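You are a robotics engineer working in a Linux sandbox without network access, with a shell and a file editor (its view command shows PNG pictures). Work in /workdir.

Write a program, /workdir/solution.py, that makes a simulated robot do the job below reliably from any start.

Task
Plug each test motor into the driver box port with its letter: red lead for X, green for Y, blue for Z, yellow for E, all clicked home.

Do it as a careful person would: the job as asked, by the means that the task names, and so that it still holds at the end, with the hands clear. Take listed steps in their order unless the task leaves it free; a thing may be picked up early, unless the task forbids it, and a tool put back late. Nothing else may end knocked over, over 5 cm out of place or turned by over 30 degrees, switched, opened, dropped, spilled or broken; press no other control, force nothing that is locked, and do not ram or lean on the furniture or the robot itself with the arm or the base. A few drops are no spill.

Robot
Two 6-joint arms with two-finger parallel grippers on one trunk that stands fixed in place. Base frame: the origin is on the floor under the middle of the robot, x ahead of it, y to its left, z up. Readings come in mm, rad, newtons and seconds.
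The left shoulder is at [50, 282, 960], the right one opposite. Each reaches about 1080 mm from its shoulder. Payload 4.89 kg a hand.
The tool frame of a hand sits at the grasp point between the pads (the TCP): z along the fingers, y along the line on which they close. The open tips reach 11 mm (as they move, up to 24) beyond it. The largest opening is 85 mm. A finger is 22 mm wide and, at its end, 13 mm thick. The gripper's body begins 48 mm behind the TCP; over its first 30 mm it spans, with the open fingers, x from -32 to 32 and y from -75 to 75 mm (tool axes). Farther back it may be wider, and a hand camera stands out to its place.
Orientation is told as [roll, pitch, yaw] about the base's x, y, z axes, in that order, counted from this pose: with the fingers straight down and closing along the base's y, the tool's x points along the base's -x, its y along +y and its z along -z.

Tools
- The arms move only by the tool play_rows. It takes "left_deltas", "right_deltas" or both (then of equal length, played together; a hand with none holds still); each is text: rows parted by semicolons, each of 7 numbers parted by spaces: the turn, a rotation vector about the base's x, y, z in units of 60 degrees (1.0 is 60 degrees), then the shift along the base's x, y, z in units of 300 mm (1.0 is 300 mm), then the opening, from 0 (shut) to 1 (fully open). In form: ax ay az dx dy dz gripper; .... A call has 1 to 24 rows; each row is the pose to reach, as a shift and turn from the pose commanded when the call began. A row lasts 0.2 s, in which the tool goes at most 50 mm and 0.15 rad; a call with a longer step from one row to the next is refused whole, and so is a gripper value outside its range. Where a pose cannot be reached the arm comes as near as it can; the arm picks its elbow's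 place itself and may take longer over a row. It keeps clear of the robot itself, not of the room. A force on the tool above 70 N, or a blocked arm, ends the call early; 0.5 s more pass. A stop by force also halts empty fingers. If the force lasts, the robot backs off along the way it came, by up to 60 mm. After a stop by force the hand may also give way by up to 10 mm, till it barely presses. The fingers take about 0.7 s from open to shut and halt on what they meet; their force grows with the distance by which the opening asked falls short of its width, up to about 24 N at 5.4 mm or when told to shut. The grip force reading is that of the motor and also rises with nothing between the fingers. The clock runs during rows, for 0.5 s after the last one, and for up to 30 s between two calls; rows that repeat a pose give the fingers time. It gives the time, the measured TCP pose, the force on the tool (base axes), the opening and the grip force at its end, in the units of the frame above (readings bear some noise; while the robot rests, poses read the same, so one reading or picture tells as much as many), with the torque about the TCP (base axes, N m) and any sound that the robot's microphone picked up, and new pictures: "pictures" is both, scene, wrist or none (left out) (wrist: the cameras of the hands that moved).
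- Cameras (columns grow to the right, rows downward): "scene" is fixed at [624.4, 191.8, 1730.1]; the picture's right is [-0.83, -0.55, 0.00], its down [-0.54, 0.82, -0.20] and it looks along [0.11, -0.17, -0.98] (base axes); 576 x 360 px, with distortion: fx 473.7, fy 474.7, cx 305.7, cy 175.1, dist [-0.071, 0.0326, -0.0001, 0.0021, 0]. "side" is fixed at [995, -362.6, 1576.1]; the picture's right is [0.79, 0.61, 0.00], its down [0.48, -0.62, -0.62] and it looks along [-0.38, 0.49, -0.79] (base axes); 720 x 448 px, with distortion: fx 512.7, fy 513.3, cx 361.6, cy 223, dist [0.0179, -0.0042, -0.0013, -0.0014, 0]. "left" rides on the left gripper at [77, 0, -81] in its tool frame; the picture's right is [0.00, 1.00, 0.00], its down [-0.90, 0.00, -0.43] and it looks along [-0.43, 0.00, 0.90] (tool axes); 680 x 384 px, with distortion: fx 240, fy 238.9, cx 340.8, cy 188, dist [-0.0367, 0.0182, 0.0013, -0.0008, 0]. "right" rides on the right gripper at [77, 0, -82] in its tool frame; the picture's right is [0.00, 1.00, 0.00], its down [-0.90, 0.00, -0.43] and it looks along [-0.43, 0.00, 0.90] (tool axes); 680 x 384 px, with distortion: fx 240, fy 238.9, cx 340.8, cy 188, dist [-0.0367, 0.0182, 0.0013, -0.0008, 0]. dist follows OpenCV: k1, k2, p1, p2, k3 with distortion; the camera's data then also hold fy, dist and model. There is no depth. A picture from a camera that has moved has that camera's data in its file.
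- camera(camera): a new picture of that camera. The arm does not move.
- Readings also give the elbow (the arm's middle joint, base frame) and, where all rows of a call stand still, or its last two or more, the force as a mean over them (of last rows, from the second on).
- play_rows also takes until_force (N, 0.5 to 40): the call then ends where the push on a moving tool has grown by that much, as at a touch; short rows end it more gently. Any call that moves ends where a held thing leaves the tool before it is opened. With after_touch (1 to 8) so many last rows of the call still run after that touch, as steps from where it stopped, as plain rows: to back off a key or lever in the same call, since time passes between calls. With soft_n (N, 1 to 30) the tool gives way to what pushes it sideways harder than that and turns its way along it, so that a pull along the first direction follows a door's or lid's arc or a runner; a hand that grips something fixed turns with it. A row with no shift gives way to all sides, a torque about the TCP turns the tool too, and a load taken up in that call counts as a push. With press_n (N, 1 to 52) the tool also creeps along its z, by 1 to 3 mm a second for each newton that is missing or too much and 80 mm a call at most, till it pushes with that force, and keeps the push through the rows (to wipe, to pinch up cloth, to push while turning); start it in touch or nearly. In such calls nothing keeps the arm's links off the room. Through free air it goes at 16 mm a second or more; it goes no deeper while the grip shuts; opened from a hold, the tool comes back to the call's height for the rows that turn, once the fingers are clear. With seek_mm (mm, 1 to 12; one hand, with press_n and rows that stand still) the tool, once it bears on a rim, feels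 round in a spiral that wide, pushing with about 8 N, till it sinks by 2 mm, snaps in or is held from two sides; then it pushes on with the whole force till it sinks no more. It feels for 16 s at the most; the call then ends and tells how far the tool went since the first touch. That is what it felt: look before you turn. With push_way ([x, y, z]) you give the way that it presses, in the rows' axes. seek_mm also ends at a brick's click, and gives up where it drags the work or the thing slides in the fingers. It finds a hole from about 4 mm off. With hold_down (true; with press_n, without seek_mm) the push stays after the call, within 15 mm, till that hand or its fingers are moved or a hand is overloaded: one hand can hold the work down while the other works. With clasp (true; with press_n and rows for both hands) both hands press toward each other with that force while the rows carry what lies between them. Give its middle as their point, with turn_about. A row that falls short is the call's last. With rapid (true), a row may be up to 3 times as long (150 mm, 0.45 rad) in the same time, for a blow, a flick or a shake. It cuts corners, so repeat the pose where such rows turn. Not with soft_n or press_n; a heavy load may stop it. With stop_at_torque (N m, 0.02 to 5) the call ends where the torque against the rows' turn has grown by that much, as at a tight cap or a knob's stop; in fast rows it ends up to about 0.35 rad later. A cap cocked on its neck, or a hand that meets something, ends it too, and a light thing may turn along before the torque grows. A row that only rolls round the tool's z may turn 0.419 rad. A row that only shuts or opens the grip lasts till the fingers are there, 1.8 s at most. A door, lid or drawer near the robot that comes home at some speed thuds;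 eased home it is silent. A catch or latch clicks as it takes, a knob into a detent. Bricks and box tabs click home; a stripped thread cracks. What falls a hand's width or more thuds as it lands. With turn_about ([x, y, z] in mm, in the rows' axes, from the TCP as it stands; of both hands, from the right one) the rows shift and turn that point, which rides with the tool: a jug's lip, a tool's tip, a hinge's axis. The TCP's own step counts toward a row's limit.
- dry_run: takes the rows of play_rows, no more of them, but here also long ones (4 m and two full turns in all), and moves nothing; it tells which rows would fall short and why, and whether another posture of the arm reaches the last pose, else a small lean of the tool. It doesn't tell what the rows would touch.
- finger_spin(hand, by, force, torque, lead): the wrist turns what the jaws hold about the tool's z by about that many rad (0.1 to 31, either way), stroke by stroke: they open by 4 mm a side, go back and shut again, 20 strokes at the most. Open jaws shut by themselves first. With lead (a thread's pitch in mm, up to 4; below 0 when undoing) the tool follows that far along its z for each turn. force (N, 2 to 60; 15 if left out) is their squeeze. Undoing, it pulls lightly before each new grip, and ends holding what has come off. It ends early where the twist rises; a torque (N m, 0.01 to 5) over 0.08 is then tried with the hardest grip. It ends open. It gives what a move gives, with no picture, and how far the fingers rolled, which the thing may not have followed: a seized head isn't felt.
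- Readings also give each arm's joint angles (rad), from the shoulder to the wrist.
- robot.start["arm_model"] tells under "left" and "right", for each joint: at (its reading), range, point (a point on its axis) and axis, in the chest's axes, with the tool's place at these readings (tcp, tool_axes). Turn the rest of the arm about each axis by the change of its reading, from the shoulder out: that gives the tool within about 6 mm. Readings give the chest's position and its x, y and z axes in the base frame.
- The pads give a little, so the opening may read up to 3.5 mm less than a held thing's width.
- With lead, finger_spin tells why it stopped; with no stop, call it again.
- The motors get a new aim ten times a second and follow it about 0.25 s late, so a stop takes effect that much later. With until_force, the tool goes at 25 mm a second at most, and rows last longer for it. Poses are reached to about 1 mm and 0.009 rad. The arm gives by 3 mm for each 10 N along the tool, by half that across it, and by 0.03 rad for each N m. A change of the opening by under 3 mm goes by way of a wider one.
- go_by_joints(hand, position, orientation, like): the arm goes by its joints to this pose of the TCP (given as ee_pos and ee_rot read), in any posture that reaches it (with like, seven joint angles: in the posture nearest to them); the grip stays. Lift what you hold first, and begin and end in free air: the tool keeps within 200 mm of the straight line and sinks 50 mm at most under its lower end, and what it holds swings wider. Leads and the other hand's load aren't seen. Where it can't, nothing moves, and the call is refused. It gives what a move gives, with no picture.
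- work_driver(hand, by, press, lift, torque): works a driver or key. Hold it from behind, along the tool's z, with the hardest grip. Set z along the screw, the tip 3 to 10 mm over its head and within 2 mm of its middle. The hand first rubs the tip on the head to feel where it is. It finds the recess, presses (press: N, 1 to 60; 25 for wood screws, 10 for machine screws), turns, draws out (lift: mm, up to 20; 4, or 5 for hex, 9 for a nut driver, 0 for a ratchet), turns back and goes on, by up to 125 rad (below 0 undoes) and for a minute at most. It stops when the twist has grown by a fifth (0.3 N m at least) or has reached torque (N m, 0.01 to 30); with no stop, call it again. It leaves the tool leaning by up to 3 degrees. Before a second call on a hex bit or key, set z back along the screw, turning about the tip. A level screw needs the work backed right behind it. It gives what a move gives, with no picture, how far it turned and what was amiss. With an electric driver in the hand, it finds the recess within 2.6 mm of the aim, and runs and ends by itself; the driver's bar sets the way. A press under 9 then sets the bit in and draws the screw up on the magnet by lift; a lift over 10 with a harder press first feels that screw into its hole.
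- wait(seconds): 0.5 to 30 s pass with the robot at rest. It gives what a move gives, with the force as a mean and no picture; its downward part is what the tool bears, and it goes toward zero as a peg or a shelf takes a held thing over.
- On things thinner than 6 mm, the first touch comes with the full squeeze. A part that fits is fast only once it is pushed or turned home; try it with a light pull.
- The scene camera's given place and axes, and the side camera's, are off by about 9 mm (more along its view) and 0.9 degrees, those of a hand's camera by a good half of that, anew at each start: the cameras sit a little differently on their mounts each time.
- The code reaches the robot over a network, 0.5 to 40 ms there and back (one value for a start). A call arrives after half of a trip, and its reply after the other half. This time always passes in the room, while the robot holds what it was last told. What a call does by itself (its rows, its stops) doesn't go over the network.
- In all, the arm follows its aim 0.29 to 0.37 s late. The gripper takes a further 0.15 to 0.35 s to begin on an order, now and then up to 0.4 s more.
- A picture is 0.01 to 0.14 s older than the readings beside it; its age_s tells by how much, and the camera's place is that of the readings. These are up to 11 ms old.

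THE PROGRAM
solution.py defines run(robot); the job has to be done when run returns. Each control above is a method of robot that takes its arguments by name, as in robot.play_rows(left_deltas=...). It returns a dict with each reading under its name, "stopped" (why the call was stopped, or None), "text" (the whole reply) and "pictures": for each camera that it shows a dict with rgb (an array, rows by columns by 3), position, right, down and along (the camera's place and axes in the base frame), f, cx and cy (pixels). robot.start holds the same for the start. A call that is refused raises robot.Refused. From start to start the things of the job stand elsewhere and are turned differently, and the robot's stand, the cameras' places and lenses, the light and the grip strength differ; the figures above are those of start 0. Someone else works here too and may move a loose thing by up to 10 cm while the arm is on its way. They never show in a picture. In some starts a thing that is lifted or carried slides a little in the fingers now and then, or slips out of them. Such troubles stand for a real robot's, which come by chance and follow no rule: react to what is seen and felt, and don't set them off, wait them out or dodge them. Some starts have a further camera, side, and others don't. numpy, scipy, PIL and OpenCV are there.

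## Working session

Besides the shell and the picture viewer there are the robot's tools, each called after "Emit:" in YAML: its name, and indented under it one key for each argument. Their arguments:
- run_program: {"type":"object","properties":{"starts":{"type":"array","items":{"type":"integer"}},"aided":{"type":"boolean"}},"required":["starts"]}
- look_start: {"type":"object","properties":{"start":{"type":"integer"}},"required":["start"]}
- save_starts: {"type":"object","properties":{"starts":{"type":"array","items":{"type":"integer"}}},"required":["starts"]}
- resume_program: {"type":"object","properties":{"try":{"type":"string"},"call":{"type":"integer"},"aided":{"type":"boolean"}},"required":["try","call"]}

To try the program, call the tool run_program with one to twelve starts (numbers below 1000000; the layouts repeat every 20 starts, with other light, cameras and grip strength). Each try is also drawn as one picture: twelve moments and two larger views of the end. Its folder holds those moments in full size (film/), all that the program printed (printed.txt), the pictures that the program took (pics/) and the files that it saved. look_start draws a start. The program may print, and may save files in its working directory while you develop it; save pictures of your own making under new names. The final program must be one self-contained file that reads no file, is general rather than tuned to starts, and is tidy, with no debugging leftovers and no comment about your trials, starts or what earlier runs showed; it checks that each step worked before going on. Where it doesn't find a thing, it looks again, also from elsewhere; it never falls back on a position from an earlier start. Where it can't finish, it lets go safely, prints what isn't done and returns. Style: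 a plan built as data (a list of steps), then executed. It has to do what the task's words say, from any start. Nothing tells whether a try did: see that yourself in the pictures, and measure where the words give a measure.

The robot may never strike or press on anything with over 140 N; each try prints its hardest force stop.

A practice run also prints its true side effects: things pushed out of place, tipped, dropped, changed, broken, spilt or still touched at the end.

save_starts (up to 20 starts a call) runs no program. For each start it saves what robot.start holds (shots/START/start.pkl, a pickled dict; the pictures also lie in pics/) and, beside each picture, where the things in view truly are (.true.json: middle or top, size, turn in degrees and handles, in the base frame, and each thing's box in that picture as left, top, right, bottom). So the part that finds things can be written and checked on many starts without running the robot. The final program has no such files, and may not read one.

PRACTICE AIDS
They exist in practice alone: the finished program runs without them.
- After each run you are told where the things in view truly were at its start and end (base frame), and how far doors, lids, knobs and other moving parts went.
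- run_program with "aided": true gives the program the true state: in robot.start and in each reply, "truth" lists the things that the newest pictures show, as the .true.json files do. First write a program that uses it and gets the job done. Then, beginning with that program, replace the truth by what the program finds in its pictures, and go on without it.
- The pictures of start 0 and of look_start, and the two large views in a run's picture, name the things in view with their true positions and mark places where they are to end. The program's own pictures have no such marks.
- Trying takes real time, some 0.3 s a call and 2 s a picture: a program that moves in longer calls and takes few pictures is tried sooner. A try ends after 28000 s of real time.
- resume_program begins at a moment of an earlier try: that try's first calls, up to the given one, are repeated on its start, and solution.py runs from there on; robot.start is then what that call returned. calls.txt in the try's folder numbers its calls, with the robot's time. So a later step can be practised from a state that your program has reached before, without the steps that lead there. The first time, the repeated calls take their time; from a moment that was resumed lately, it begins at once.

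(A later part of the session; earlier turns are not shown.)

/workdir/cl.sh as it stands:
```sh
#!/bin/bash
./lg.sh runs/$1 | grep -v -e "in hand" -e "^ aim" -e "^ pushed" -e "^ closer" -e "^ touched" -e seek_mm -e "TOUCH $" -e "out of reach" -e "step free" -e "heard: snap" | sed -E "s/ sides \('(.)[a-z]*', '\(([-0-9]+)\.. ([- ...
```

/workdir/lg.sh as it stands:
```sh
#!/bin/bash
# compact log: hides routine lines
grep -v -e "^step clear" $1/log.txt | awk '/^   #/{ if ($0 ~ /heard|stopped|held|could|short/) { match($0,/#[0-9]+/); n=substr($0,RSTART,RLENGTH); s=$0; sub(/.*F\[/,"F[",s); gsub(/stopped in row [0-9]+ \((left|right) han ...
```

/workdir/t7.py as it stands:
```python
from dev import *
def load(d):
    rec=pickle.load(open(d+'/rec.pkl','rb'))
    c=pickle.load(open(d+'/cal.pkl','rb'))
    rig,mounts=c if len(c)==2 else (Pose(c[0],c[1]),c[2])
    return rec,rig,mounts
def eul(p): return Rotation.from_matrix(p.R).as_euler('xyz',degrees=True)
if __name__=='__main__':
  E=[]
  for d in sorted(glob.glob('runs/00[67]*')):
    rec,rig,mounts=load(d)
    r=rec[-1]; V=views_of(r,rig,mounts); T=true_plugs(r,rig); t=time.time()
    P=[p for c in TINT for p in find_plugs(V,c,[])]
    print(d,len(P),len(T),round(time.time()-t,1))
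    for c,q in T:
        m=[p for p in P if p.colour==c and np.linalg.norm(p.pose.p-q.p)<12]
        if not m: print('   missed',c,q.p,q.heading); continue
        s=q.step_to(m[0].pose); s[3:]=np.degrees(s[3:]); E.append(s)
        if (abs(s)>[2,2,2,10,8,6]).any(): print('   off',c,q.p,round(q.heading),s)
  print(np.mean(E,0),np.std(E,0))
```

```bash
cd /workdir && ./cl.sh 018_start136 | cut -c1-260
```

```text
>  r(-9 -62|-81) r(-133 284|110) g(-70 -291|-99) g(-211 1|161) b(-14 94|70) b(-123 -260|-102) y(-24 167|82) y(-156 -177|-110) b<r g<b r<y y<g []
step save green None
 Sr(-208 0) 0.91 to [-195.   97.    6.] >  r(-9 -63|-81) r(-133 284|110) g(-70 -254|-78) g(-194 97|109) b(-14 94|70) b(-125 -259|-95) y(-24 167|82) y(-156 -177|-109) b<r g<b r<y []
step park green None
 Sr(-70 -252) 0.26 to [-195.  -281.5    6. ] >  r(-10 -63|-79) r(-133 284|111) g(-177 66|114) g(-194 -286|-108) b(-13 92|63) b(-133 -239|-78) y(-24 168|81) y(-156 -177|-112) b<g b<r b<y g<b g<y r<y y<b y<g []
 Sl(-176 63) 0.15 to [-195.    91.7    6. ] >  r(-10 -63|-79) r(-133 285|111) g(-190 -268|-110) g(-195 93|103) b(-13 91|61) b(-135 -218|-79) y(-24 169|80) y(-157 -177|-108) b<g b<r g<b r<y y<b [g]
step park yellow None
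 El(-24 168) 0.42 to [-78.7 189.1   6. ] >  r(-9 -65|-76) r(-133 285|112) g(-190 -268|-109) g(-195 93|104) b(-17 93|44) b(-135 -218|-80) y(-79 189|82) y(-157 -176|-108) b<g b<r g<b r<y y<b [g]
 Sr(-156 -173) 1.62 to [-195.  -186.7    6. ] >  r(-10 -66|-71) r(-133 285|110) g(-187 90|112) g(-190 -273|-103) b(-24 87|39) b(-150 -221|-73) y(-85 167|70) y(-197 -189|-114) b<g b<r b<y g<b g<y r<y y<b y<g [g]
 Sl(-85 164) 1.09 to [-176.   188.4    6. ] >  r(-10 -66|-71) r(-133 285|111) g(-187 99|105) g(-189 -269|-101) b(-24 87|38) b(-152 -217|-77) y(-177 189|92) y(-194 -179|-117) b<g b<r b<y g<b g<y y<b [gy]
step park red None
 cable ('left', '(-66.7 92.6 0.5|-56 0 0)', 18.0, 17.99, '(-89.4 125.6 14.5|-56 0 0)')
>  r(-22 -28|-65) r(-143 321|105) g(-187 98|105) g(-189 -268|-101) b(-24 87|37) b(-152 -216|-77) y(-177 189|87) y(-193 -179|-117) b<g b<r b<y g<b g<y y<b [gy]
 El(-25 -29) 2.37 to [-76.7 -48.1   6. ] >  r(-76 -47|-65) r(-143 319|103) g(-187 98|105) g(-189 -269|-101) b(-25 87|33) b(-152 -217|-78) y(-177 189|92) y(-193 -179|-117) b<g b<r b<y g<b g<y y<b [gy]
 Sl(-76 -44) 0.68 to [-195.   -70.3    6. ] >  r(-144 297|88) r(-195 -71|-97) g(-187 98|105) g(-189 -269|-101) b(-25 87|33) b(-152 -217|-77) y(-176 189|87) y(-193 -179|-117) b<g b<y g<b g<r g<y y<b y<r [gy]
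 Sl(-143 294) 0.04 to [-186.   306.4    6. ] >  r(-187 309|95) r(-194 -64|-90) g(-189 -269|-101) g(-187 99|106) b(-25 88|32) b(-152 -217|-77) y(-177 190|93) y(-193 -179|-117) b<g b<y g<b g<r g<y y<b [gyr]
step plug blue motor Z
 Sr(-153 -215) 0.28 > mZ r(-187 308|87) r(-194 -64|-90) g(-188 -273|-97) g(-187 99|106) b(-92 57|53) y(-176 185|95) y(-195 -180|-125) b<g g<b g<r g<y [gyr]
  MISMATCH green (-185.1 89.5 5.3|101 0 0)
step plug blue port Z
 Sl(-92 56) 0.07 > pZmZ r(-187 308|95) r(-194 -64|-90) g(-188 -268|-104) g(-187 99|106) y(-176 186|97) y(-181 -176|-126) g<r g<y [gyr]
  MISMATCH green (-185.1 89.5 5.3|101 0 0)
step plug yellow port E
 Sr(-179 -174) 1.89 > pZpEmZ r(-187 308|87) r(-194 -63|-90) g(-159 -139|-156) g(-202 84|160) y(-175 214|96) g<r y<g [gr]
step save green None
 Er(-159 -139) 0.77 to [-186.  -293.5    6. ] > pZpEmZ r(-185 286|103) r(-190 -79|-108) g(-185 -293|-109) g(-162 54|96) y(-162 182|100) g<r g<y [gr]
  MISMATCH green (-157.9 54.9 5.3|120 1 0)
step plug yellow motor E
 Sl(-161 179) 1.04 > pZpEmEmZ r(-185 289|98) r(-191 -80|-100) g(-173 -273|-111) g(-167 69|142) g<r [gr]
step plug red port X
 Sl(-184 285) 0.04 > pXpZpEmEmZ r(-200 -124|-58) g(-173 -273|-111) g(-160 75|128) r<g [g]
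step plug red motor X
 Sr(-200 -123) 0.03 > pXpZpEmEmXmZ g(-159 77|125) g(-173 -273|-111) [g]
step plug green port Y
 Sr(-173 -270) 1.22 > pXpYpZpEmEmXmZ g(-125 88|120) []
  MISMATCH green (-131.2 91.2 7.2|32 -1 0)
step plug green motor Y
 Sl(-126 88) 1.35 tip over [-151.    88.1   14.7]
> pXpYpZpEmEmXmZ g(-145 93|119) []
  MISMATCH green (-147.7 93.4 8.9|92 -5 0)
 Sl(-145 93) 0.41 tip over [-169.    92.7   15.8]
> pXpYpZpEmEmXmZ g(-161 97|123) []
 Sl(-161 97) 0.37 tip over [-185.6   96.5   15.7]
> pXpYpZpEmEmXmZ g(-174 98|126) []
 Sl(-172 96) 0.36 tip over [-196.9   95.5   15.8]
> pXpYpZpEmEmXmZ g(-177 101|126) []
 Sl(-174 100) 0.47 > pXpYpZpEmEmXmZ g(-37 223|39) []
  MISMATCH green (-31.5 220.8 8.7|122 6 0)
 Sl(-38 222) 0.21 tip over [-77.9 222.6  15.8]
> pXpYpZpEmEmXmZ g(-75 226|48) []
  MISMATCH green (-69.9 225.3 9.0|133 10 0)
step plug green motor Y
 Sl(-77 225) 0.12 tip over [-102.   224.6   15.8]
> pXpYpZpEmEmXmZ g(-98 229|46) []
  MISMATCH green (-92.6 228.7 8.8|140 8 0)
 Sl(-100 228) 0.09 tip over [-124.6  227.8   15.8]
> pXpYpZpEmEmXmZ g(-123 230|63) []
  MISMATCH green (-117.3 230.2 8.8|148 8 0)
 Sl(-125 228) 0.06 tip over [-100.8  227.8   15.7]
> pXpYpZpEmEmXmZ g(-94 230|48) []
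  MISMATCH green (-89.5 229.9 8.8|143 8 0)
 Sl(-96 229) 0.09 tip over [-121.4  229.    15.7]
> pXpYpZpEmEmXmZ g(-119 230|64) []
  MISMATCH green (-113.3 230.3 10.2|149 13 0)
 Sl(-121 228) 0.07 tip over [-146.5  227.9   15.8]
> pXpYpZpEmEmXmZ g(-142 231|71) []
  MISMATCH green (-136.0 231.6 8.8|155 7 0)
 Sl(-144 229) 0.05 tip over [-167.9  228.2   15.8]
> pXpYpZpEmEmXmZ g(-168 227|80) []
  MISMATCH green (-162.8 228.3 8.7|165 6 0)
step plug green motor Y
 Sl(-169 223) 0.04 tip over [-195.   224.    15.7]
> pXpYpZpEmEmXmZ g(-188 222|91) []
  MISMATCH green (-183.7 224.9 8.7|173 6 0)
 Sl(-190 218) 0.04 tip over [-164.9  219.4   15.7]
> pXpYpZpEmEmXmZ g(-161 224|77) []
  MISMATCH green (-155.9 225.1 10.1|162 12 0)
 Sl(-162 222) 0.05 tip over [-186.7  221.3   15.7]
> pXpYpZpEmEmXmZ g(-186 222|89) []
  MISMATCH green (-180.7 223.8 8.8|172 7 0)
 Sl(-187 218) 0.04 tip over [-161.9  218.6   15.9]
> pXpYpZpEmEmXmZ g(-158 225|77) []
  MISMATCH green (-151.9 225.2 10.2|163 13 0)
 Sl(-159 222) 0.05 tip over [-182.9  222.6   15.8]
> pXpYpZpEmEmXmZ g(-182 221|87) []
  MISMATCH green (-176.7 222.8 9.0|172 10 0)
 Sl(-182 217) 0.04 tip over [-156.   217.1   15.8]
> pXpYpZpEmEmXmZ g(-151 224|79) []
  MISMATCH green (-145.9 225.3 10.2|165 14 0)
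rig (888.0 119.9 740.7|0 0 0) real 1258
```

```bash
cd /workdir && ./cl.sh 018_start137 | cut -c1-260; cat top.py t22.py
```

```text
>  r(-35 279|86) r(-105 -86|-105) g(-94 -217|-80) g(-197 141|98) b(-94 281|82) b(-187 -79|-109) y(-30 -162|-87) y(-109 202|96) b<y g<b y<r []
step park blue None
 Sl(-94 278) 0.16 to [-167.   298.2    6. ] >  r(-35 279|86) r(-106 -86|-105) g(-94 -217|-80) g(-197 141|99) b(-167 299|83) b(-187 -73|-95) y(-31 -162|-84) y(-118 201|104) g<b y<r [b]
step park green None
 Sr(-94 -214) 0.07 to [-195.  -236.7    6. ] >  r(-35 279|87) r(-106 -86|-106) g(-196 130|100) g(-197 -239|-96) b(-167 298|83) b(-187 -73|-95) y(-31 -162|-84) y(-118 201|104) b<g y<r [bg]
step park red None
 Sr(-105 -84) 0.72 to [-167.  -169.8    6. ] >  r(-57 185|76) r(-166 -173|-106) g(-196 131|100) g(-197 -240|-90) b(-167 299|84) b(-187 -73|-95) y(-31 -162|-84) y(-118 201|104) b<g y<r [bg]
 Sl(-58 182) 0.21 to [-167.   204.9    6. ] >  r(-166 206|95) r(-166 -167|-92) g(-197 131|100) g(-197 -239|-96) b(-167 298|82) b(-188 -74|-84) y(-31 -162|-84) y(-118 201|104) b<g [bgr]
step plug yellow motor E
 Sl(-118 198) 0.31 > mE r(-166 205|94) r(-166 -167|-92) g(-197 131|100) g(-197 -239|-96) b(-167 298|82) b(-188 -74|-84) y(-63 -115|-49) b<g [bgr]
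  MISMATCH yellow (-12.8 149.2 27.8|1 7 0)
step plug yellow port E
 Sr(-64 -114) 0.12 > pEmE r(-166 206|94) r(-166 -167|-91) g(-197 131|100) g(-197 -240|-96) b(-167 299|82) b(-188 -74|-84) b<g [bgr]
step plug red port X
 Sl(-165 203) 1.05 > pXpEmE r(-165 -183|-78) g(-197 131|100) g(-197 -239|-95) b(-167 299|82) b(-188 -74|-84) b<g g<r [bg]
step plug red motor X
 Sr(-165 -180) 0.16 > pXpEmEmX g(-197 131|99) g(-197 -239|-96) b(-167 299|82) b(-188 -74|-84) b<g [bg]
step plug green port Y
 Sr(-196 -236) 0.49 > pXpYpEmEmX g(-200 156|95) b(-167 299|83) b(-190 -71|-81) b<g g<b [b]
step plug green motor Y
 Sl(-199 153) 1.04 > pXpYpEmYmEmX b(-166 298|108) b(-182 -64|-107) [b]
step plug blue port Z
 Sl(-165 294) 0.06 > pXpYpZpEmYmEmX b(-163 -91|-122) []
  MISMATCH blue (-164.9 -98.8 7.4|87 0 0)
step plug blue motor Z
 Sr(-164 -90) 0.92 tip over [-189.7  -90.6   15.9]
> pXpYpZpEmYmEmX b(-138 -106|-95) []
  MISMATCH blue (-134.9 -111.0 7.4|162 0 0)
 Sr(-136 -105) 0.31 tip over [-160.5 -105.4   15.8]
> pXpYpZpEmYmEmX b(-150 -106|-102) []
  MISMATCH blue (-149.2 -113.5 7.4|112 0 0)
 Sr(-147 -106) 0.45 tip over [-171.8 -107.    15.9]
> pXpYpZpEmYmEmX b(-158 -104|-108) []
  MISMATCH blue (-157.2 -111.5 7.4|112 0 0)
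 Sr(-156 -104) 0.58 tip over [-179.3 -105.6   15.8]
> pXpYpZpEmYmEmX b(-159 -105|-109) []
  MISMATCH blue (-159.2 -112.4 7.4|113 0 0)
 Sr(-160 -104) 0.61 tip over [-186.  -104.9   15.7]
> pXpYpZpEmYmEmX b(-166 -104|-112) []
  MISMATCH blue (-166.8 -111.6 7.4|104 0 0)
 Sr(-168 -103) 0.69 tip over [-193.5 -104.9   15.8]
> pXpYpZpEmYmEmX b(-172 -103|-115) []
  MISMATCH blue (-172.9 -109.7 7.4|102 0 0)
step plug blue motor Z
 Sr(-173 -101) 0.75 tip over [-198.6 -101.7   15.8]
> pXpYpZpEmYmEmX b(-177 -102|-116) []
  MISMATCH blue (-177.9 -109.7 7.4|102 0 0)
 Sr(-175 -102) 0.78 tip over [-199.1 -101.9   15.8]
> pXpYpZpEmYmEmX b(-177 -103|-115) []
  MISMATCH blue (-178.1 -110.7 7.4|99 0 0)
 Sr(-174 -102) 0.78 tip over [-199.6 -104.4   15.8]
> pXpYpZpEmYmEmX b(-177 -103|-114) []
  MISMATCH blue (-178.7 -110.6 7.4|105 0 0)
 Sr(-175 -103) 0.76 tip over [-201.7 -104.3   15.9]
> pXpYpZpEmYmEmX b(-167 -109|-110) []
  MISMATCH blue (-168.3 -116.7 7.4|96 0 0)
 Sr(-165 -108) 0.62 tip over [-189.3 -109.1   15.7]
> pXpYpZpEmYmEmX b(-172 -107|-114) []
  MISMATCH blue (-173.0 -114.7 7.4|101 0 0)
 Sr(-173 -106) 0.72 tip over [-199.2 -105.4   15.8]
> pXpYpZpEmYmEmX b(-174 -106|-114) []
  MISMATCH blue (-174.8 -114.7 7.4|103 0 0)
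step plug blue motor Z
 Sr(-176 -105) 0.76 tip over [-201.5 -105.    15.8]
> pXpYpZpEmYmEmX b(-176 -107|-116) []
  MISMATCH blue (-177.2 -114.7 7.4|97 0 0)
 Sr(-174 -107) 0.81 tip over [-199.1 -107.1   15.8]
> pXpYpZpEmYmEmX b(-171 -109|-114) []
  MISMATCH blue (-172.2 -116.7 7.4|97 0 0)
 Sr(-169 -110) 0.72 tip over [-194.4 -109.3   15.7]
> pXpYpZpEmYmEmX b(-165 -112|-109) []
  MISMATCH blue (-166.1 -119.7 7.4|99 0 0)
 Sr(-166 -110) 0.64 tip over [-192.3 -110.4   15.8]
> pXpYpZpEmYmEmX b(-170 -110|-115) []
  MISMATCH blue (-171.2 -117.7 7.4|97 0 0)
 Sr(-168 -110) 0.72 tip over [-193.1 -110.    15.8]
> pXpYpZpEmYmEmX b(-173 -109|-114) []
  MISMATCH blue (-174.5 -116.8 7.4|93 0 0)
 Sr(-170 -110) 0.76 tip over [-196.  -109.3   15.7]
> pXpYpZpEmYmEmX b(-170 -110|-114) []
  MISMATCH blue (-171.2 -118.7 7.4|98 0 0)
rig (837.8 119.7 740.6|-0 0 0) real 1045
from t7 import *
def top(V,scale=0.9,z=3):
    g=plane_grid([-100,0,z],-EY,-EX,740,290,scale)
    ims=[sample(v.rgb,v.project(g)) for v in V]; ok=[sample(v.open,v.project(g)) for v in V]
    w=[o*(0.02+(g[...,1]*SIDE[v.hand]>0)) for o,v in zip(ok,V)]
    return sum(i*k[...,None] for i,k in zip(ims,w))/(sum(w)[...,None]+1e-6)
def surveys(d):
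    rec,rig,m=load(d); eyes={}
    out=[]
    for r in rec:
        a=arms_of(r,rig,m); a.eyes=eyes; V=a.views()
        if len(V)==2 and min(v.pose.p[2] for v in V)>160 and abs(V[0].pose.R[2,1])>0.1: out.append((r['n'] if 'n' in r else 0,V,r))
    return out
def label(im,t):
    im=np.ascontiguousarray(np.clip(im,0,255).astype(np.uint8)); cv2.putText(im,t,(3,14),0,0.5,(255,255,255),1); return im
def sheet2(name,ims,n):
    ims=ims+[np.zeros_like(ims[0])]*(-len(ims)%n)
    save(name,np.vstack([np.hstack(ims[i:i+n]) for i in range(0,len(ims),n)]))
if __name__=='__main__':
    if sys.argv[1]=='first':
        sheet2('a',[label(top(surveys(d)[0][1]),d[-8:]) for d in sys.argv[2:]],2)
    else:
        S=surveys(sys.argv[1]); 
        lo,hi=(int(sys.argv[2]),int(sys.argv[3])) if len(sys.argv)>2 else (0,9999)
        sheet2('a',[label(top(V,0.72),str(n)) for n,V,r in S[1:] if lo<=n<=hi][:18],3)
import pickle,sys,numpy as np,cv2
from PIL import Image
d=sys.argv[1]; ns=list(map(int,sys.argv[2:]))
rec=pickle.load(open(d+'/rec.pkl','rb'))
ims=[p['rgb'] for q in rec if q['n'] in ns for k,p in q['pictures'].items() if k in('left','right')]
while len(ims)%2: ims.append(ims[0]*0)
Image.fromarray(np.vstack([np.hstack(ims[i:i+2]) for i in range(0,len(ims),2)]).astype('uint8')).save('v/a.png')
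```

```bash
cd /workdir && python top.py runs/018_start137 100 260 && cp v/a.png v/b.png && ./lg.sh runs/018_start137 | sed -n '/step plug blue port Z/,$p' | head -60 | cut -c1-200; ls runs/018_start137 runs/018_start137/film
```

```text
step plug blue port Z
 closer blue (-165.8 298.1 5.6|108 -1 2) -> (-166.2 295.9 6.0|105 -0 -0) true (-165.8 296.4 5.4|105 0 0) 0.98 1.00
 sides ('left', '(-165.8 294.4 5.3|105 -20 0)', 27.0, 0.06, None)
 in hand blue (-165.1 296.2 6.0|105 -0 -0) -> (-165.3 296.4 6.0|105 -2 -0) true (-164.8 296.4 5.4|105 0 0) rel (2.1 0.1 1.6|-0 17 -0)
 in hand blue (-28.0 -17.7 27.0|0 -0 0) -> (-28.7 -17.7 26.9|0 1 0) true (-27.8 -17.7 26.5|0 2 0) rel (1.5 0.1 1.7|-0 19 -0)
 aim (-11.6 -0.3 -0.3|0 0 0)
   #171 F[-0.9  0.4 -0.7] o16.1 {'until_force': 6} TOUCH 
 touched (-8.3 -0.5 -0.6|0 0 0)
   #172 F[-7.6  0.8  1.9] o16.1 {'press_n': 16, 'seek_mm': 5} it sank and bears again, or is held from two sides; the commanded pose is now th ['the left tool went since the firs
   #173 F[-0.5  0.3 -0.2] o16.1 {'until_force': np.float64(8.359707012666856)} TOUCH 
 pushed (-0.5 -0.1 1.5|0 2 0)
survey pXpYpZpEmYmEmX b(-163 -91 9|-122) []
  MISMATCH blue (-164.9 -98.8 7.4|87 0 0)
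step plug blue motor Z
 closer blue (-163.0 -90.7 8.5|-122 -1 6) -> (-164.8 -91.5 8.6|-125 0 -0) true (-164.9 -98.8 7.4|87 0 0) 0.67 0.85
 sides ('right', '(-164.0 -90.2 7.8|-125 -20 0)', 27.0, 0.92, None)
tip over [-189.7  -90.6   15.9]
   #183 F[-0.4 -0.4 -0.5] o12.2   ['right hand out of reach, approached as far as the arm can: row 9 (row 9: joint 6 at its end (1 is at the shoulder); short by 3.0 mm and 0.07 r
   #184 F[ 0.3 -0.4  0.4] o12.2 {'until_force': 2}  ['right hand out of reach, approached as far as the arm can: row 3 (row 3: joint 6 at its end (1 is at the shoulder); short by
survey pXpYpZpEmYmEmX b(-138 -106 9|-95) []
  MISMATCH blue (-134.9 -111.0 7.4|162 0 0)
 closer blue (-138.2 -106.3 9.5|-95 -1 4) -> (-136.4 -106.8 9.5|-103 -0 -0) true (-134.9 -111.0 7.4|162 0 0) 0.78 0.86
 sides ('right', '(-136.1 -105.4 8.8|-103 -20 0)', 27.0, 0.31, None)
tip over [-160.5 -105.4   15.8]
   #195 F[1.5 0.  0.9] o11.9 {'until_force': 2} TOUCH 
survey pXpYpZpEmYmEmX b(-150 -106 9|-102) []
  MISMATCH blue (-149.2 -113.5 7.4|112 0 0)
 closer blue (-149.6 -106.1 8.8|-102 -2 5) -> (-148.0 -107.7 8.8|-108 -0 0) true (-149.2 -113.5 7.4|112 0 0) 0.77 0.84
 sides ('right', '(-147.6 -106.3 8.1|-108 -20 0)', 27.0, 0.45, None)
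tip over [-171.8 -107.    15.9]
   #205 F[-0.3  0.2  1.2] o11.8 {'until_force': 2} TOUCH 
survey pXpYpZpEmYmEmX b(-158 -104 9|-108) []
  MISMATCH blue (-157.2 -111.5 7.4|112 0 0)
 closer blue (-157.6 -104.2 8.6|-108 -2 5) -> (-156.7 -106.3 8.7|-113 -0 -0) true (-157.2 -111.5 7.4|112 0 0) 0.74 0.91
 sides ('right', '(-156.1 -104.9 7.9|-113 -20 0)', 27.0, 0.58, None)
tip over [-179.3 -105.6   15.8]
survey pXpYpZpEmYmEmX b(-159 -105 9|-109) []
  MISMATCH blue (-159.2 -112.4 7.4|113 0 0)
 closer blue (-159.0 -104.6 8.8|-109 -2 5) -> (-161.5 -105.5 8.8|-114 0 -1) true (-159.2 -112.4 7.4|113 0 0) 0.68 0.79
 sides ('right', '(-160.9 -104.2 8.0|-114 -20 0)', 27.0, 0.61, None)
tip over [-186.  -104.9   15.7]
survey pXpYpZpEmYmEmX b(-166 -104 8|-112) []
  MISMATCH blue (-166.8 -111.6 7.4|104 0 0)
 closer blue (-166.5 -103.9 8.1|-112 -2 6) -> (-169.0 -105.1 8.1|-117 0 -0) true (-166.8 -111.6 7.4|104 0 0) 0.70 0.85
 sides ('right', '(-168.4 -103.8 7.4|-117 -20 0)', 27.0, 0.69, None)
tip over [-193.5 -104.9   15.8]
   #237 F[-0.7 -0.2  0.5] o12.1 {'until_force': 2} TOUCH 
survey pXpYpZpEmYmEmX b(-172 -103 8|-115) []
  MISMATCH blue (-172.9 -109.7 7.4|102 0 0)
step free blue motor Z
step plug blue motor Z
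 closer blue (-171.9 -102.6 8.5|-115 -2 5) -> (-174.3 -102.9 8.5|-119 0 -0) true (-172.9 -109.7 7.4|102 0 0) 0.68 0.81
 sides ('right', '(-173.6 -101.6 7.8|-119 -20 0)', 27.0, 0.75, None)
tip over [-198.6 -101.7   15.8]
survey pXpYpZpEmYmEmX b(-177 -102 9|-116) []
  MISMATCH blue (-177.9 -109.7 7.4|102 0 0)
 closer blue (-176.9 -101.9 8.6|-116 -1 6) -> (-176.2 -103.7 8.7|-120 -1 -0) true (-177.9 -109.7 7.4|102 0 0) 0.75 0.93
 sides ('right', '(-175.5 -102.4 7.9|-120 -20 0)', 27.0, 0.78, None)
tip over [-199.1 -101.9   15.8]
   #260 F[ 0.4  0.8 -0.6] o23.8   ['right hand out of reach, approached as far as the arm can: row 2 (row 2: joint 6 at its end (1 is at the shoulder); short by 12.0 mm and 0.017
runs/018_start137:
cal.pkl
calls.txt
film
film.png
log.txt
pics
printed.txt
rec.pkl
solution.py

runs/018_start137/film:
00_0s.png
01_26s.png
02_65s.png
03_96s.png
04_151s.png
05_206s.png
06_290s.png
07_364s.png
08_510s.png
09_631s.png
10_827s.png
11_901s.png
```

View /workdir/v/b.png

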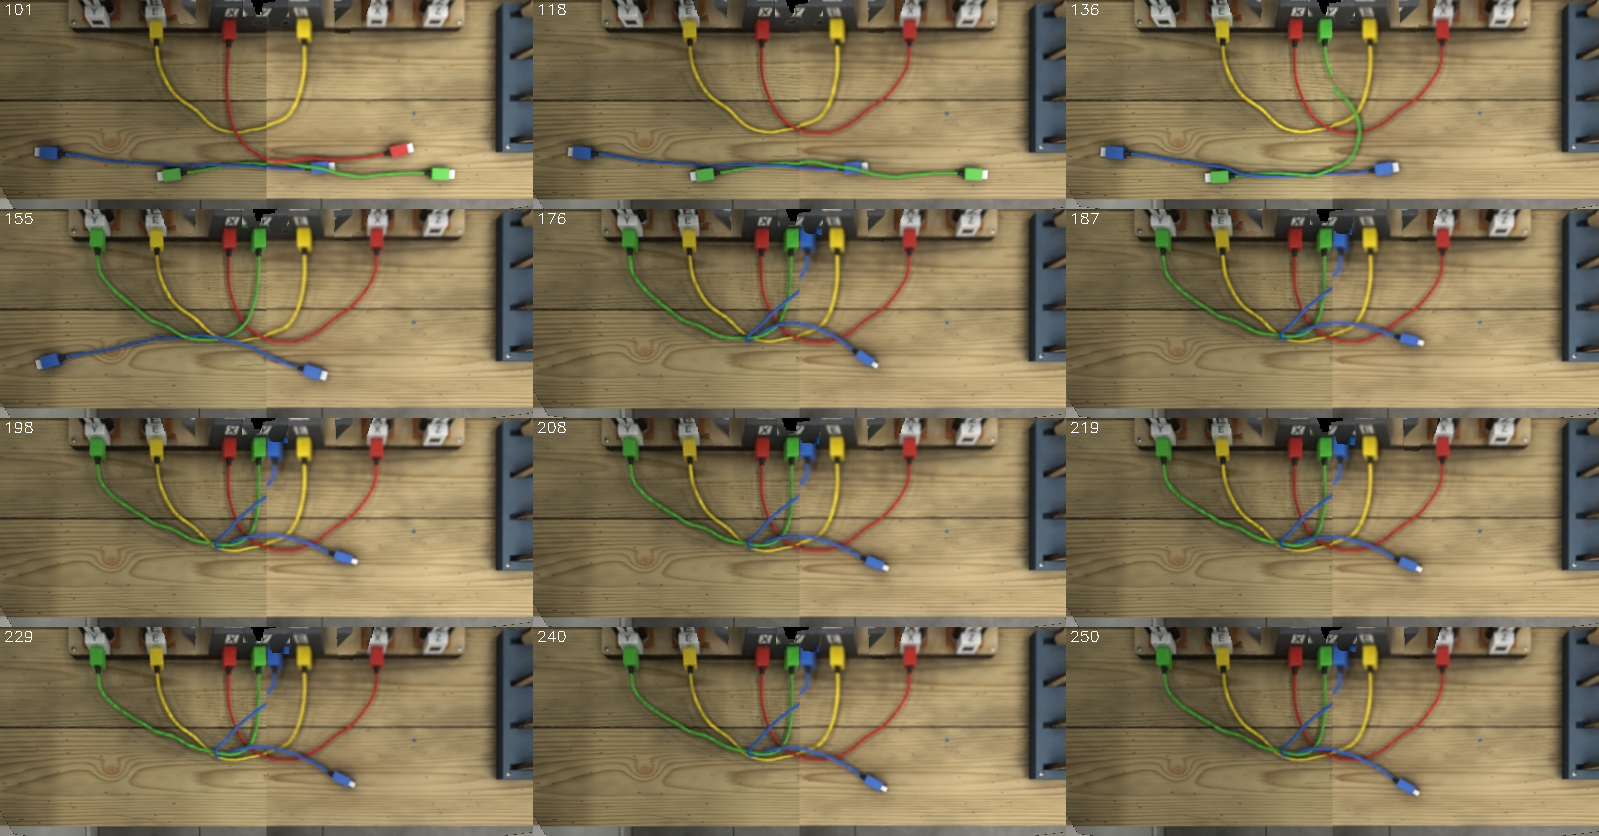

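```bash
cd /workdir && cat > t28.py <<'EOF'
import re,glob,numpy as np
SY={'pX':57,'pY':19,'pZ':-19,'pE':-57,'mY':225,'mE':150,'mX':-150,'mZ':-225}; COL={'X':'r','Y':'g','Z':'b','E':'y'}
rows=[]
for d in sorted(glob.glob('runs/01[2-9]_*')+glob.glob('runs/02*')):
    try: L=open(d+'/log.txt').read().split('\n')
    except: continue
    S=[]
    for i,l in enumerate(L):
        if l.startswith('survey'):
            w=l.split(' ',2)[1]; seats=set(re.findall('[pm][XYZE]',w))
            S.append((i,seats,[(m[0],*map(float,m[1:])) for m in re.findall(r'([rgby])\((\S+) (\S+) (\S+)\|(\S+)\)',l)]))
    for (i,a,p),(j,b,q) in zip(S,S[1:]):
        new=b-a
        if len(new)!=1: continue
        s=new.pop(); mate=('p' if s[0]=='m' else 'm')+s[1]
        if mate in a: continue
        c=COL[s[1]]; P=sorted([x for x in p if x[0]==c],key=lambda x:-x[2]); Q=[x for x in q if x[0]==c]
        if len(P)<2: continue
        tw=P[1] if SY[s]>SY[mate] else P[0]
        reach=np.hypot(tw[1]+12,tw[2]-SY[s])
        nxt='\n'.join(L[j:j+25])
        rows.append((reach,d[5:],s,tw[1:3],Q[0][1:] if Q else None,'TIP' if 'tip over' in nxt else '',len(a)))
rows.sort()
for r in rows:
    if r[0]<275 or r[0]>400 or r[5] or not r[4]: print('%.0f'%r[0],*r[1:])
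print(len(rows))
EOF
python t28.py
```

```text
56 015_start115 pY (-8.0, 75.0) (-19.0, 116.0, 6.0, -25.0)  0
129 018_start129 pX (-75.0, -56.0) (-75.0, -106.0, 7.0, -12.0)  0
156 015_start119 pZ (-85.0, -157.0) (-79.0, -183.0, 8.0, -50.0)  0
158 018_start136 pY (-159.0, 77.0) (-125.0, 88.0, 8.0, 120.0) TIP 6
160 018_start123 pY (-162.0, 75.0) (-159.0, 120.0, 7.0, 64.0)  4
160 018_start138 pX (-100.0, -77.0) (-102.0, -118.0, 6.0, -42.0)  0
161 018_start123 pE (-50.0, 99.0) (-47.0, 120.0, 6.0, 14.0)  0
167 015_start105 pY (-173.0, 63.0) (-172.0, 73.0, 7.0, 66.0)  4
176 018_start137 pZ (-182.0, -64.0) (-163.0, -91.0, 9.0, -122.0) TIP 6
179 015_start108 pX (-158.0, -46.0) (-152.0, -80.0, 7.0, -37.0)  2
184 018_start132 pY (-168.0, 116.0) (-164.0, 162.0, 6.0, 40.0)  4
184 015_start102 pX (-67.0, -119.0) (-69.0, -133.0, 7.0, -23.0)  0
188 015_start119 pY (-186.0, 90.0) (-178.0, 145.0, 6.0, 44.0)  4
189 015_start100 pZ (-196.0, -62.0) (-200.0, -71.0, 7.0, -133.0)  2
190 018_start120 pZ (-196.0, -67.0) (-196.0, -67.0, 7.0, -121.0)  2
196 018_start123 pZ (-204.0, -59.0) None  6
197 015_start116 pX (-183.0, -40.0) (-185.0, -46.0, 8.0, -115.0)  2
198 015_start110 pY (-196.0, 91.0) (-199.0, 129.0, 7.0, 70.0)  4
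198 018_start131 pX (-168.0, -65.0) (-159.0, -112.0, 7.0, -47.0)  2
198 018_start130 pY (-194.0, 98.0) (-211.0, 167.0, 6.0, 59.0)  6
201 015_start116 pY (-198.0, 94.0) (-198.0, 110.0, 7.0, 100.0)  0
207 015_start119 pX (-161.0, -87.0) (-168.0, -194.0, 5.0, -80.0)  2
208 015_start100 pY (-179.0, 143.0) (-194.0, 194.0, 5.0, 53.0)  6
208 018_start120 pY (-179.0, 143.0) (-196.0, 195.0, 7.0, 54.0)  6
210 018_start134 pY (-166.0, 162.0) (-173.0, 207.0, 5.0, 48.0)  6
211 015_start106 pX (-68.0, -146.0) (-71.0, -153.0, 6.0, -34.0)  0
212 018_start134 pZ (-200.0, -117.0) (-200.0, -144.0, 6.0, -135.0)  4
216 018_start137 pY (-197.0, 131.0) (-200.0, 156.0, 6.0, 95.0)  4
217 015_start111 pE (-166.0, 96.0) (-164.0, 108.0, 6.0, 107.0)  2
218 015_start100 pX (-163.0, -100.0) (-159.0, -133.0, 6.0, -49.0)  4
219 018_start131 pZ (-205.0, -122.0) (-214.0, -178.0, 7.0, -61.0)  6
222 015_start111 pZ (-204.0, -130.0) (-214.0, -173.0, 6.0, -61.0)  6
222 015_start105 pE (-48.0, 162.0) (-57.0, 156.0, 6.0, 30.0)  0
223 015_start115 pX (-120.0, -138.0) (-118.0, -130.0, 8.0, -31.0)  6
224 015_start113 pX (-207.0, -54.0) (-217.0, -105.0, 7.0, -62.0)  4
225 018_start136 pX (-191.0, -80.0) (-200.0, -124.0, 6.0, -58.0)  4
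230 018_start131 pY (-164.0, 191.0) (-161.0, 214.0, 6.0, 49.0)  4
230 018_start120 pX (-179.0, -101.0) (-176.0, -136.0, 6.0, -56.0)  4
235 018_start124 pZ (-167.0, -196.0) (-163.0, -218.0, 6.0, -77.0)  2
241 018_start134 pE (-45.0, 182.0) (-60.0, 166.0, 6.0, 37.0)  0
243 015_start105 pX (-211.0, -82.0) (-216.0, -124.0, 7.0, -66.0)  6
244 015_start108 pY (-105.0, 245.0) (-110.0, 244.0, 8.0, 52.0)  0
246 018_start132 pZ (-197.0, -181.0) (-200.0, -208.0, 7.0, -60.0)  6
246 015_start106 mE (-140.0, -60.0) (-139.0, -60.0, 7.0, -73.0)  4
250 018_start132 mX (-70.0, 93.0) (-73.0, 98.0, 7.0, 42.0)  0
250 015_start101 pZ (-190.0, -195.0) (-185.0, -219.0, 7.0, -93.0)  4
251 015_start111 pX (-41.0, -192.0) (-58.0, -177.0, 7.0, -69.0)  0
252 018_start121 pZ (-192.0, -195.0) (-197.0, -226.0, 6.0, -61.0)  6
256 015_start106 pY (-175.0, 217.0) (-183.0, 227.0, 6.0, 54.0)  6
263 015_start100 mE (-71.0, -106.0) (-74.0, -105.0, 7.0, -49.0)  0
263 015_start102 pY (-196.0, 207.0) (-198.0, 228.0, 6.0, 61.0)  6
265 018_start130 pZ (-197.0, -209.0) (-200.0, -231.0, 7.0, -64.0)  4
268 015_start101 pE (-75.0, 203.0) (-88.0, 184.0, 7.0, 46.0)  0
268 018_start121 pE (-76.0, 203.0) (-89.0, 185.0, 6.0, 47.0)  0
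269 018_start123 pX (-166.0, -163.0) (-166.0, -171.0, 5.0, -70.0)  2
269 018_start131 mE (-50.0, -116.0) (-65.0, -100.0, 6.0, -41.0)  0
272 018_start137 pX (-166.0, -167.0) (-165.0, -183.0, 5.0, -78.0)  2
272 015_start113 pZ (-176.0, -236.0) (-183.0, -237.0, 7.0, -58.0)  6
273 018_start134 mX (-152.0, 84.0) (-151.0, 99.0, 6.0, 85.0)  2
274 015_start115 pZ (-185.0, -231.0) (-184.0, -253.0, 7.0, -70.0)  4
274 018_start138 mE (-167.0, -76.0) (-165.0, -92.0, 7.0, -62.0)  2
401 015_start113 mE (-72.0, -246.0) (-106.0, -152.0, 6.0, -74.0)  0
91
```

```bash
cd /workdir && cat mkexp.py e1.py; grep -l "tip over" runs/*/log.txt; sed -n 170,200p runs/018_start137/calls.txt | cut -c1-150; ./lg.sh runs/018_start136 | sed -n '/step plug green port Y/,$p' | sed -n 22,48p | cut -c1-200
```

```text
import sys,glob,pickle,numpy as np
d,body=sys.argv[1],open(sys.argv[2]).read()
c=pickle.load(open(d+'/cal.pkl','rb'))
rec=pickle.load(open(d+'/rec.pkl','rb'))
st=pickle.load(open('shots/0/start.pkl','rb'))
src=''.join(open(f).read() for f in sorted(glob.glob('src/[a-z]_*.py')))
src+=f'''
def _setup(robot):
    robot.start.setdefault("arm_model", {st["arm_model"]!r})
    a=Arms(robot); a.frame=Pose(np.array({c[0].tolist()}),np.array({c[1].tolist()})); a.mounts={{k:np.array(v) for k,v in { {k:v.tolist() for k,v in c[2].items()} }.items()}}
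    _A[0]=a
    return a
'''+body+'''
def run(robot):
    try: exp(_setup(robot))
    finally:
        pickle.dump(_REC, open("rec.pkl", "wb")); pickle.dump((_A[0].frame.p, _A[0].frame.R, _A[0].mounts), open("cal.pkl", "wb"))
'''
open('solution.py','w').write(src)
def exp(a):
    socks=[Socket(n+' '+l,LEAD_OF[l],y) for n,ys,ls in (('port',PORT_Y,'XYZE'),('motor',MOTOR_Y,'YEXZ')) for y,l in zip(ys,ls)]
    socks[6].clicked=True
    j=Job(a,socks); j.survey()
    def slide(h,c,k,by,force):
        plug=j.scene.plugs(c)[k]; ly=levelled(plug.pose)
        g=Grasp('top',h,ly@place(0,0,6),3.0,0)
        j.hover(g); a.grip[h]=0
        a.move({h:[g.pose.shifted(12*EZ)]},rest=3)
        a.move({h:[g.pose.shifted(-6*EZ)]},pace=1.5,until_force=force)
        a.look(h); _say('   true',[ _e(t[1]) for t in _truth(c)])
        p=a.pose(h)
        a.move({h:[p.shifted(by)]},pace=4,press_n=force) if c in('red','blue') else a.move({h:[p.shifted(-force*EZ/2),p.shifted(by-force*EZ/2)]},pace=4)
        a.look(h); _say('   true',[ _e(t[1]) for t in _truth(c)])
        a.move({h:[a.pose(h).shifted(60*EZ)]}); j.survey()
    slide('left','red',0,[50,10,0],3)
    slide('left','yellow',0,[30,30,0],2)
    slide('right','green',1,[40,0,0],4)
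    slide('right','blue',1,[0,-30,0],2)
runs/010_start87/log.txt
runs/015_start116/log.txt
runs/018_start136/log.txt
runs/018_start137/log.txt
170 399.2 s play_rows
171 401.6 s play_rows
172 409.9 s play_rows
173 411.4 s play_rows
174 413.2 s play_rows
175 414.5 s play_rows
176 416.8 s play_rows
177 423.0 s play_rows
178 423.8 s play_rows
179 425.2 s play_rows
180 426.3 s play_rows
181 429.0 s play_rows
182 430.4 s play_rows
183 433.2 s play_rows
184 434.4 s play_rows
185 436.3 s play_rows
186 437.6 s play_rows
187 442.3 s play_rows
188 447.7 s play_rows
189 448.6 s play_rows
190 450.2 s play_rows
191 451.3 s play_rows
192 454.0 s play_rows
193 455.2 s play_rows
194 458.6 s play_rows
195 460.6 s play_rows
196 462.7 s play_rows
197 463.9 s play_rows
198 468.2 s play_rows
199 473.9 s play_rows
200 474.8 s play_rows
 sides ('left', '(-145.0 93.9 9.2|124 -20 0)', 27.0, 0.41, None)
tip over [-169.    92.7   15.8]
   #256 F[0.3 0.6 1.1] o12.3 {'until_force': 2} TOUCH 
survey pXpYpZpEmEmXmZ g(-161 97 10|123) []
 closer green (-161.5 97.0 9.9|123 -1 1) -> (-162.6 98.6 9.8|123 -0 -2) true (-162.4 97.6 9.9|111 -5 0) 0.99 1.00
 sides ('left', '(-161.8 97.4 9.1|123 -20 0)', 27.0, 0.37, None)
tip over [-185.6   96.5   15.7]
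   #266 F[-0.2  0.3  0.6] o12.2 {'until_force': 2} TOUCH 
survey pXpYpZpEmEmXmZ g(-174 98 11|126) []
 closer green (-174.1 98.1 11.3|126 -1 -1) -> (-173.2 97.7 11.5|123 -0 0) true (-173.7 99.0 10.1|122 -3 0) 0.99 1.00
 sides ('left', '(-172.4 96.4 10.8|123 -20 -0)', 27.0, 0.36, None)
tip over [-196.9   95.5   15.8]
   #276 F[ 0.2 -0.2  0.5] o13.3 {'until_force': 2} TOUCH 
survey pXpYpZpEmEmXmZ g(-177 101 11|126) []
 closer green (-176.9 101.1 10.8|126 -2 -2) -> (-175.0 102.1 10.9|127 -0 -0) true (-176.6 102.1 9.2|124 -1 0) 0.99 1.00
 sides ('left', '(-174.1 100.9 10.1|127 -20 0)', 27.0, 0.47, None)
 in hand green (-175.3 101.6 11.0|127 -0 -0) -> (-175.7 102.1 10.6|127 0 -0) true (-176.6 101.0 9.2|123 -1 0) rel (1.7 0.0 -3.5|-0 21 0)
   #289 F[ 0.1 -1.   1.1] o12.1 {'until_force': 2} TOUCH 
survey pXpYpZpEmEmXmZ g(-37 223 9|39) []
  MISMATCH green (-31.5 220.8 8.7|122 6 0)
 closer green (-36.6 222.8 9.3|39 1 4) -> (-37.5 223.6 9.2|32 0 -0) true (-31.5 220.8 8.7|122 6 0) 0.89 0.75
 sides ('left', '(-38.7 222.8 8.5|32 -20 0)', 27.0, 0.21, None)
tip over [-77.9 222.6  15.8]
   #299 F[-0.3  0.2  0.5] o12.1 {'until_force': 2} TOUCH 
survey pXpYpZpEmEmXmZ g(-75 226 10|48) []
  MISMATCH green (-69.9 225.3 9.0|133 10 0)
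step free green motor Y
```

```bash
cd /workdir && sed -n '/#27[6-9] /,/#290 /p' runs/018_start136/log.txt | cut -c1-220; python top.py runs/018_start136 200 330; for r in 010_start87 015_start116; do ./cl.sh $r | grep -A2 -B1 "tip over" | cut -c1-200; done
```

```text
   #276 709.0 l(-196.6 95.0 13.6|137 -13 -50) off [ 0.4 -0.5  0.2] F[ 0.2 -0.2  0.5] o13.3 {'until_force': 2} stopped in row 4 (left hand): the force on the tool changed by as much as was asked; the commanded pose now li
   #277 710.9 l(-196.6 95.0 14.2|137 -13 -50) off [0.  0.  0.6] F[0.3 0.4 2.3] o23.9   
   #278 712.2 l(-207.0 96.1 78.3|137 -13 -50) off [-0.4  1.1 -0.9] F[0.  0.  0.1] o23.8   
   #279 717.1 l(-104.9 99.7 200.9|-0 0 -10) off [ 0.1 -0.3  0.9] F[-0.4  0.1  0.1] o23.8 r(-105.0 -99.9 199.5|0 -0 10) off [-0.   0.1 -0.5] F[ 0.1  0.3 -0.2] o22.8 {'pictures': 'wrist'}  
survey pXpYpZpEmEmXmZ g(-177 101 11|126) []
   #280 723.4 l(-175.6 99.5 57.9|126 -20 0) off [ 0.4 -0.3 -0.1] F[0.  0.3 0.3] o26.2 r(-190.4 -294.8 230.6|0 0 0) off [-0.4  0.2  0.6] F[-0.8  0.4  0.7] o22.8   
   #281 724.3 l(-175.6 99.6 58.1|126 -20 0) off [0.  0.1 0.2] F[-0.4 -0.1 -0.2] o26.6 {'pictures': 'wrist'}  
 closer green (-176.9 101.1 10.8|126 -2 -2) -> (-175.0 102.1 10.9|127 -0 -0) true (-176.6 102.1 9.2|124 -1 0) 0.99 1.00
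 sides ('left', '(-174.1 100.9 10.1|127 -20 0)', 27.0, 0.47, None)
   #282 725.8 l(-175.1 101.4 31.4|127 -20 0) off [-1.   0.5 -0.7] F[0.1 0.3 0.3] o26.6   
   #283 726.9 l(-173.7 101.3 32.4|127 -20 0) off [0.7 0.2 0.5] F[0.8 0.9 0.1] o26.6   
   #284 729.6 l(-174.3 100.5 10.4|127 -20 -0) off [-0.1 -0.3  0.2] F[0.6 0.8 0. ] o26.6 {'until_force': 4.0}  
   #285 730.9 l(-174.2 100.0 13.3|127 -20 -0) off [ 0.1 -0.5  2.9] F[-1.8 -0.5  4.1] o14.4   
   #286 731.8 l(-174.0 99.9 13.4|127 -20 -0) off [ 0.1 -0.2  0.1] F[-1.7  0.5  7. ] o14.4 {'pictures': 'wrist'}  
 in hand green (-175.3 101.6 11.0|127 -0 -0) -> (-175.7 102.1 10.6|127 0 -0) true (-176.6 101.0 9.2|123 -1 0) rel (1.7 0.0 -3.5|-0 21 0)
   #287 735.6 l(-176.8 139.0 56.1|42 -21 0) off [-147.   -86.    27.8] F[ 1.1 -1.9 -1.1] o12.1   
   #288 739.3 l(-30.9 224.9 27.3|-0 -21 -0) off [-1.1 -0.1 -1. ] F[-1.3 -1.3 -0.3] o12.1   
   #289 741.2 l(-30.2 224.3 14.7|0 -21 -0) off [ 0.7 -0.6  9.8] F[ 0.1 -1.   1.1] o12.1 {'until_force': 2} stopped in row 7 (left hand): the force on the tool changed by as much as was asked; the commanded pose now li 
   #290 743.1 l(-29.6 225.3 14.8|-0 -21 -0) off [0.6 1.  0.1] F[-0.  -0.3  0.1] o23.1   
  MISMATCH yellow (-81.2 42.7 12.7|29 20 0)
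 Sr(-74 41) 4.33 tip over [-100.2   41.1   17.1]
   #139 F[-0.7 -0.6  1.4] o12.5 {'until_force': 2} TOUCH ['stops so far: 1, the hardest at 78 N']
>  r(-16 315|80) r(-65 -53|-89) g(-168 140|85) g(-193 -231|-99) b(-159 255|79) b(-213 -112|-91) y(1 -288|-99) y(-111 43|83) []
step plug blue port Z
 Sl(-89 -77) 0.85 tip over [-89.3 -38.   15.8]
   #523 F[-0.1 -0.3  0.3] o12.1 {'until_force': 2} TOUCH ['stops so far: 1, the hardest at 70 N']
> pXpYpEmYmE r(-188 -95|-138) b(-166 -100|-153) b(-69 -58|-89) []
```

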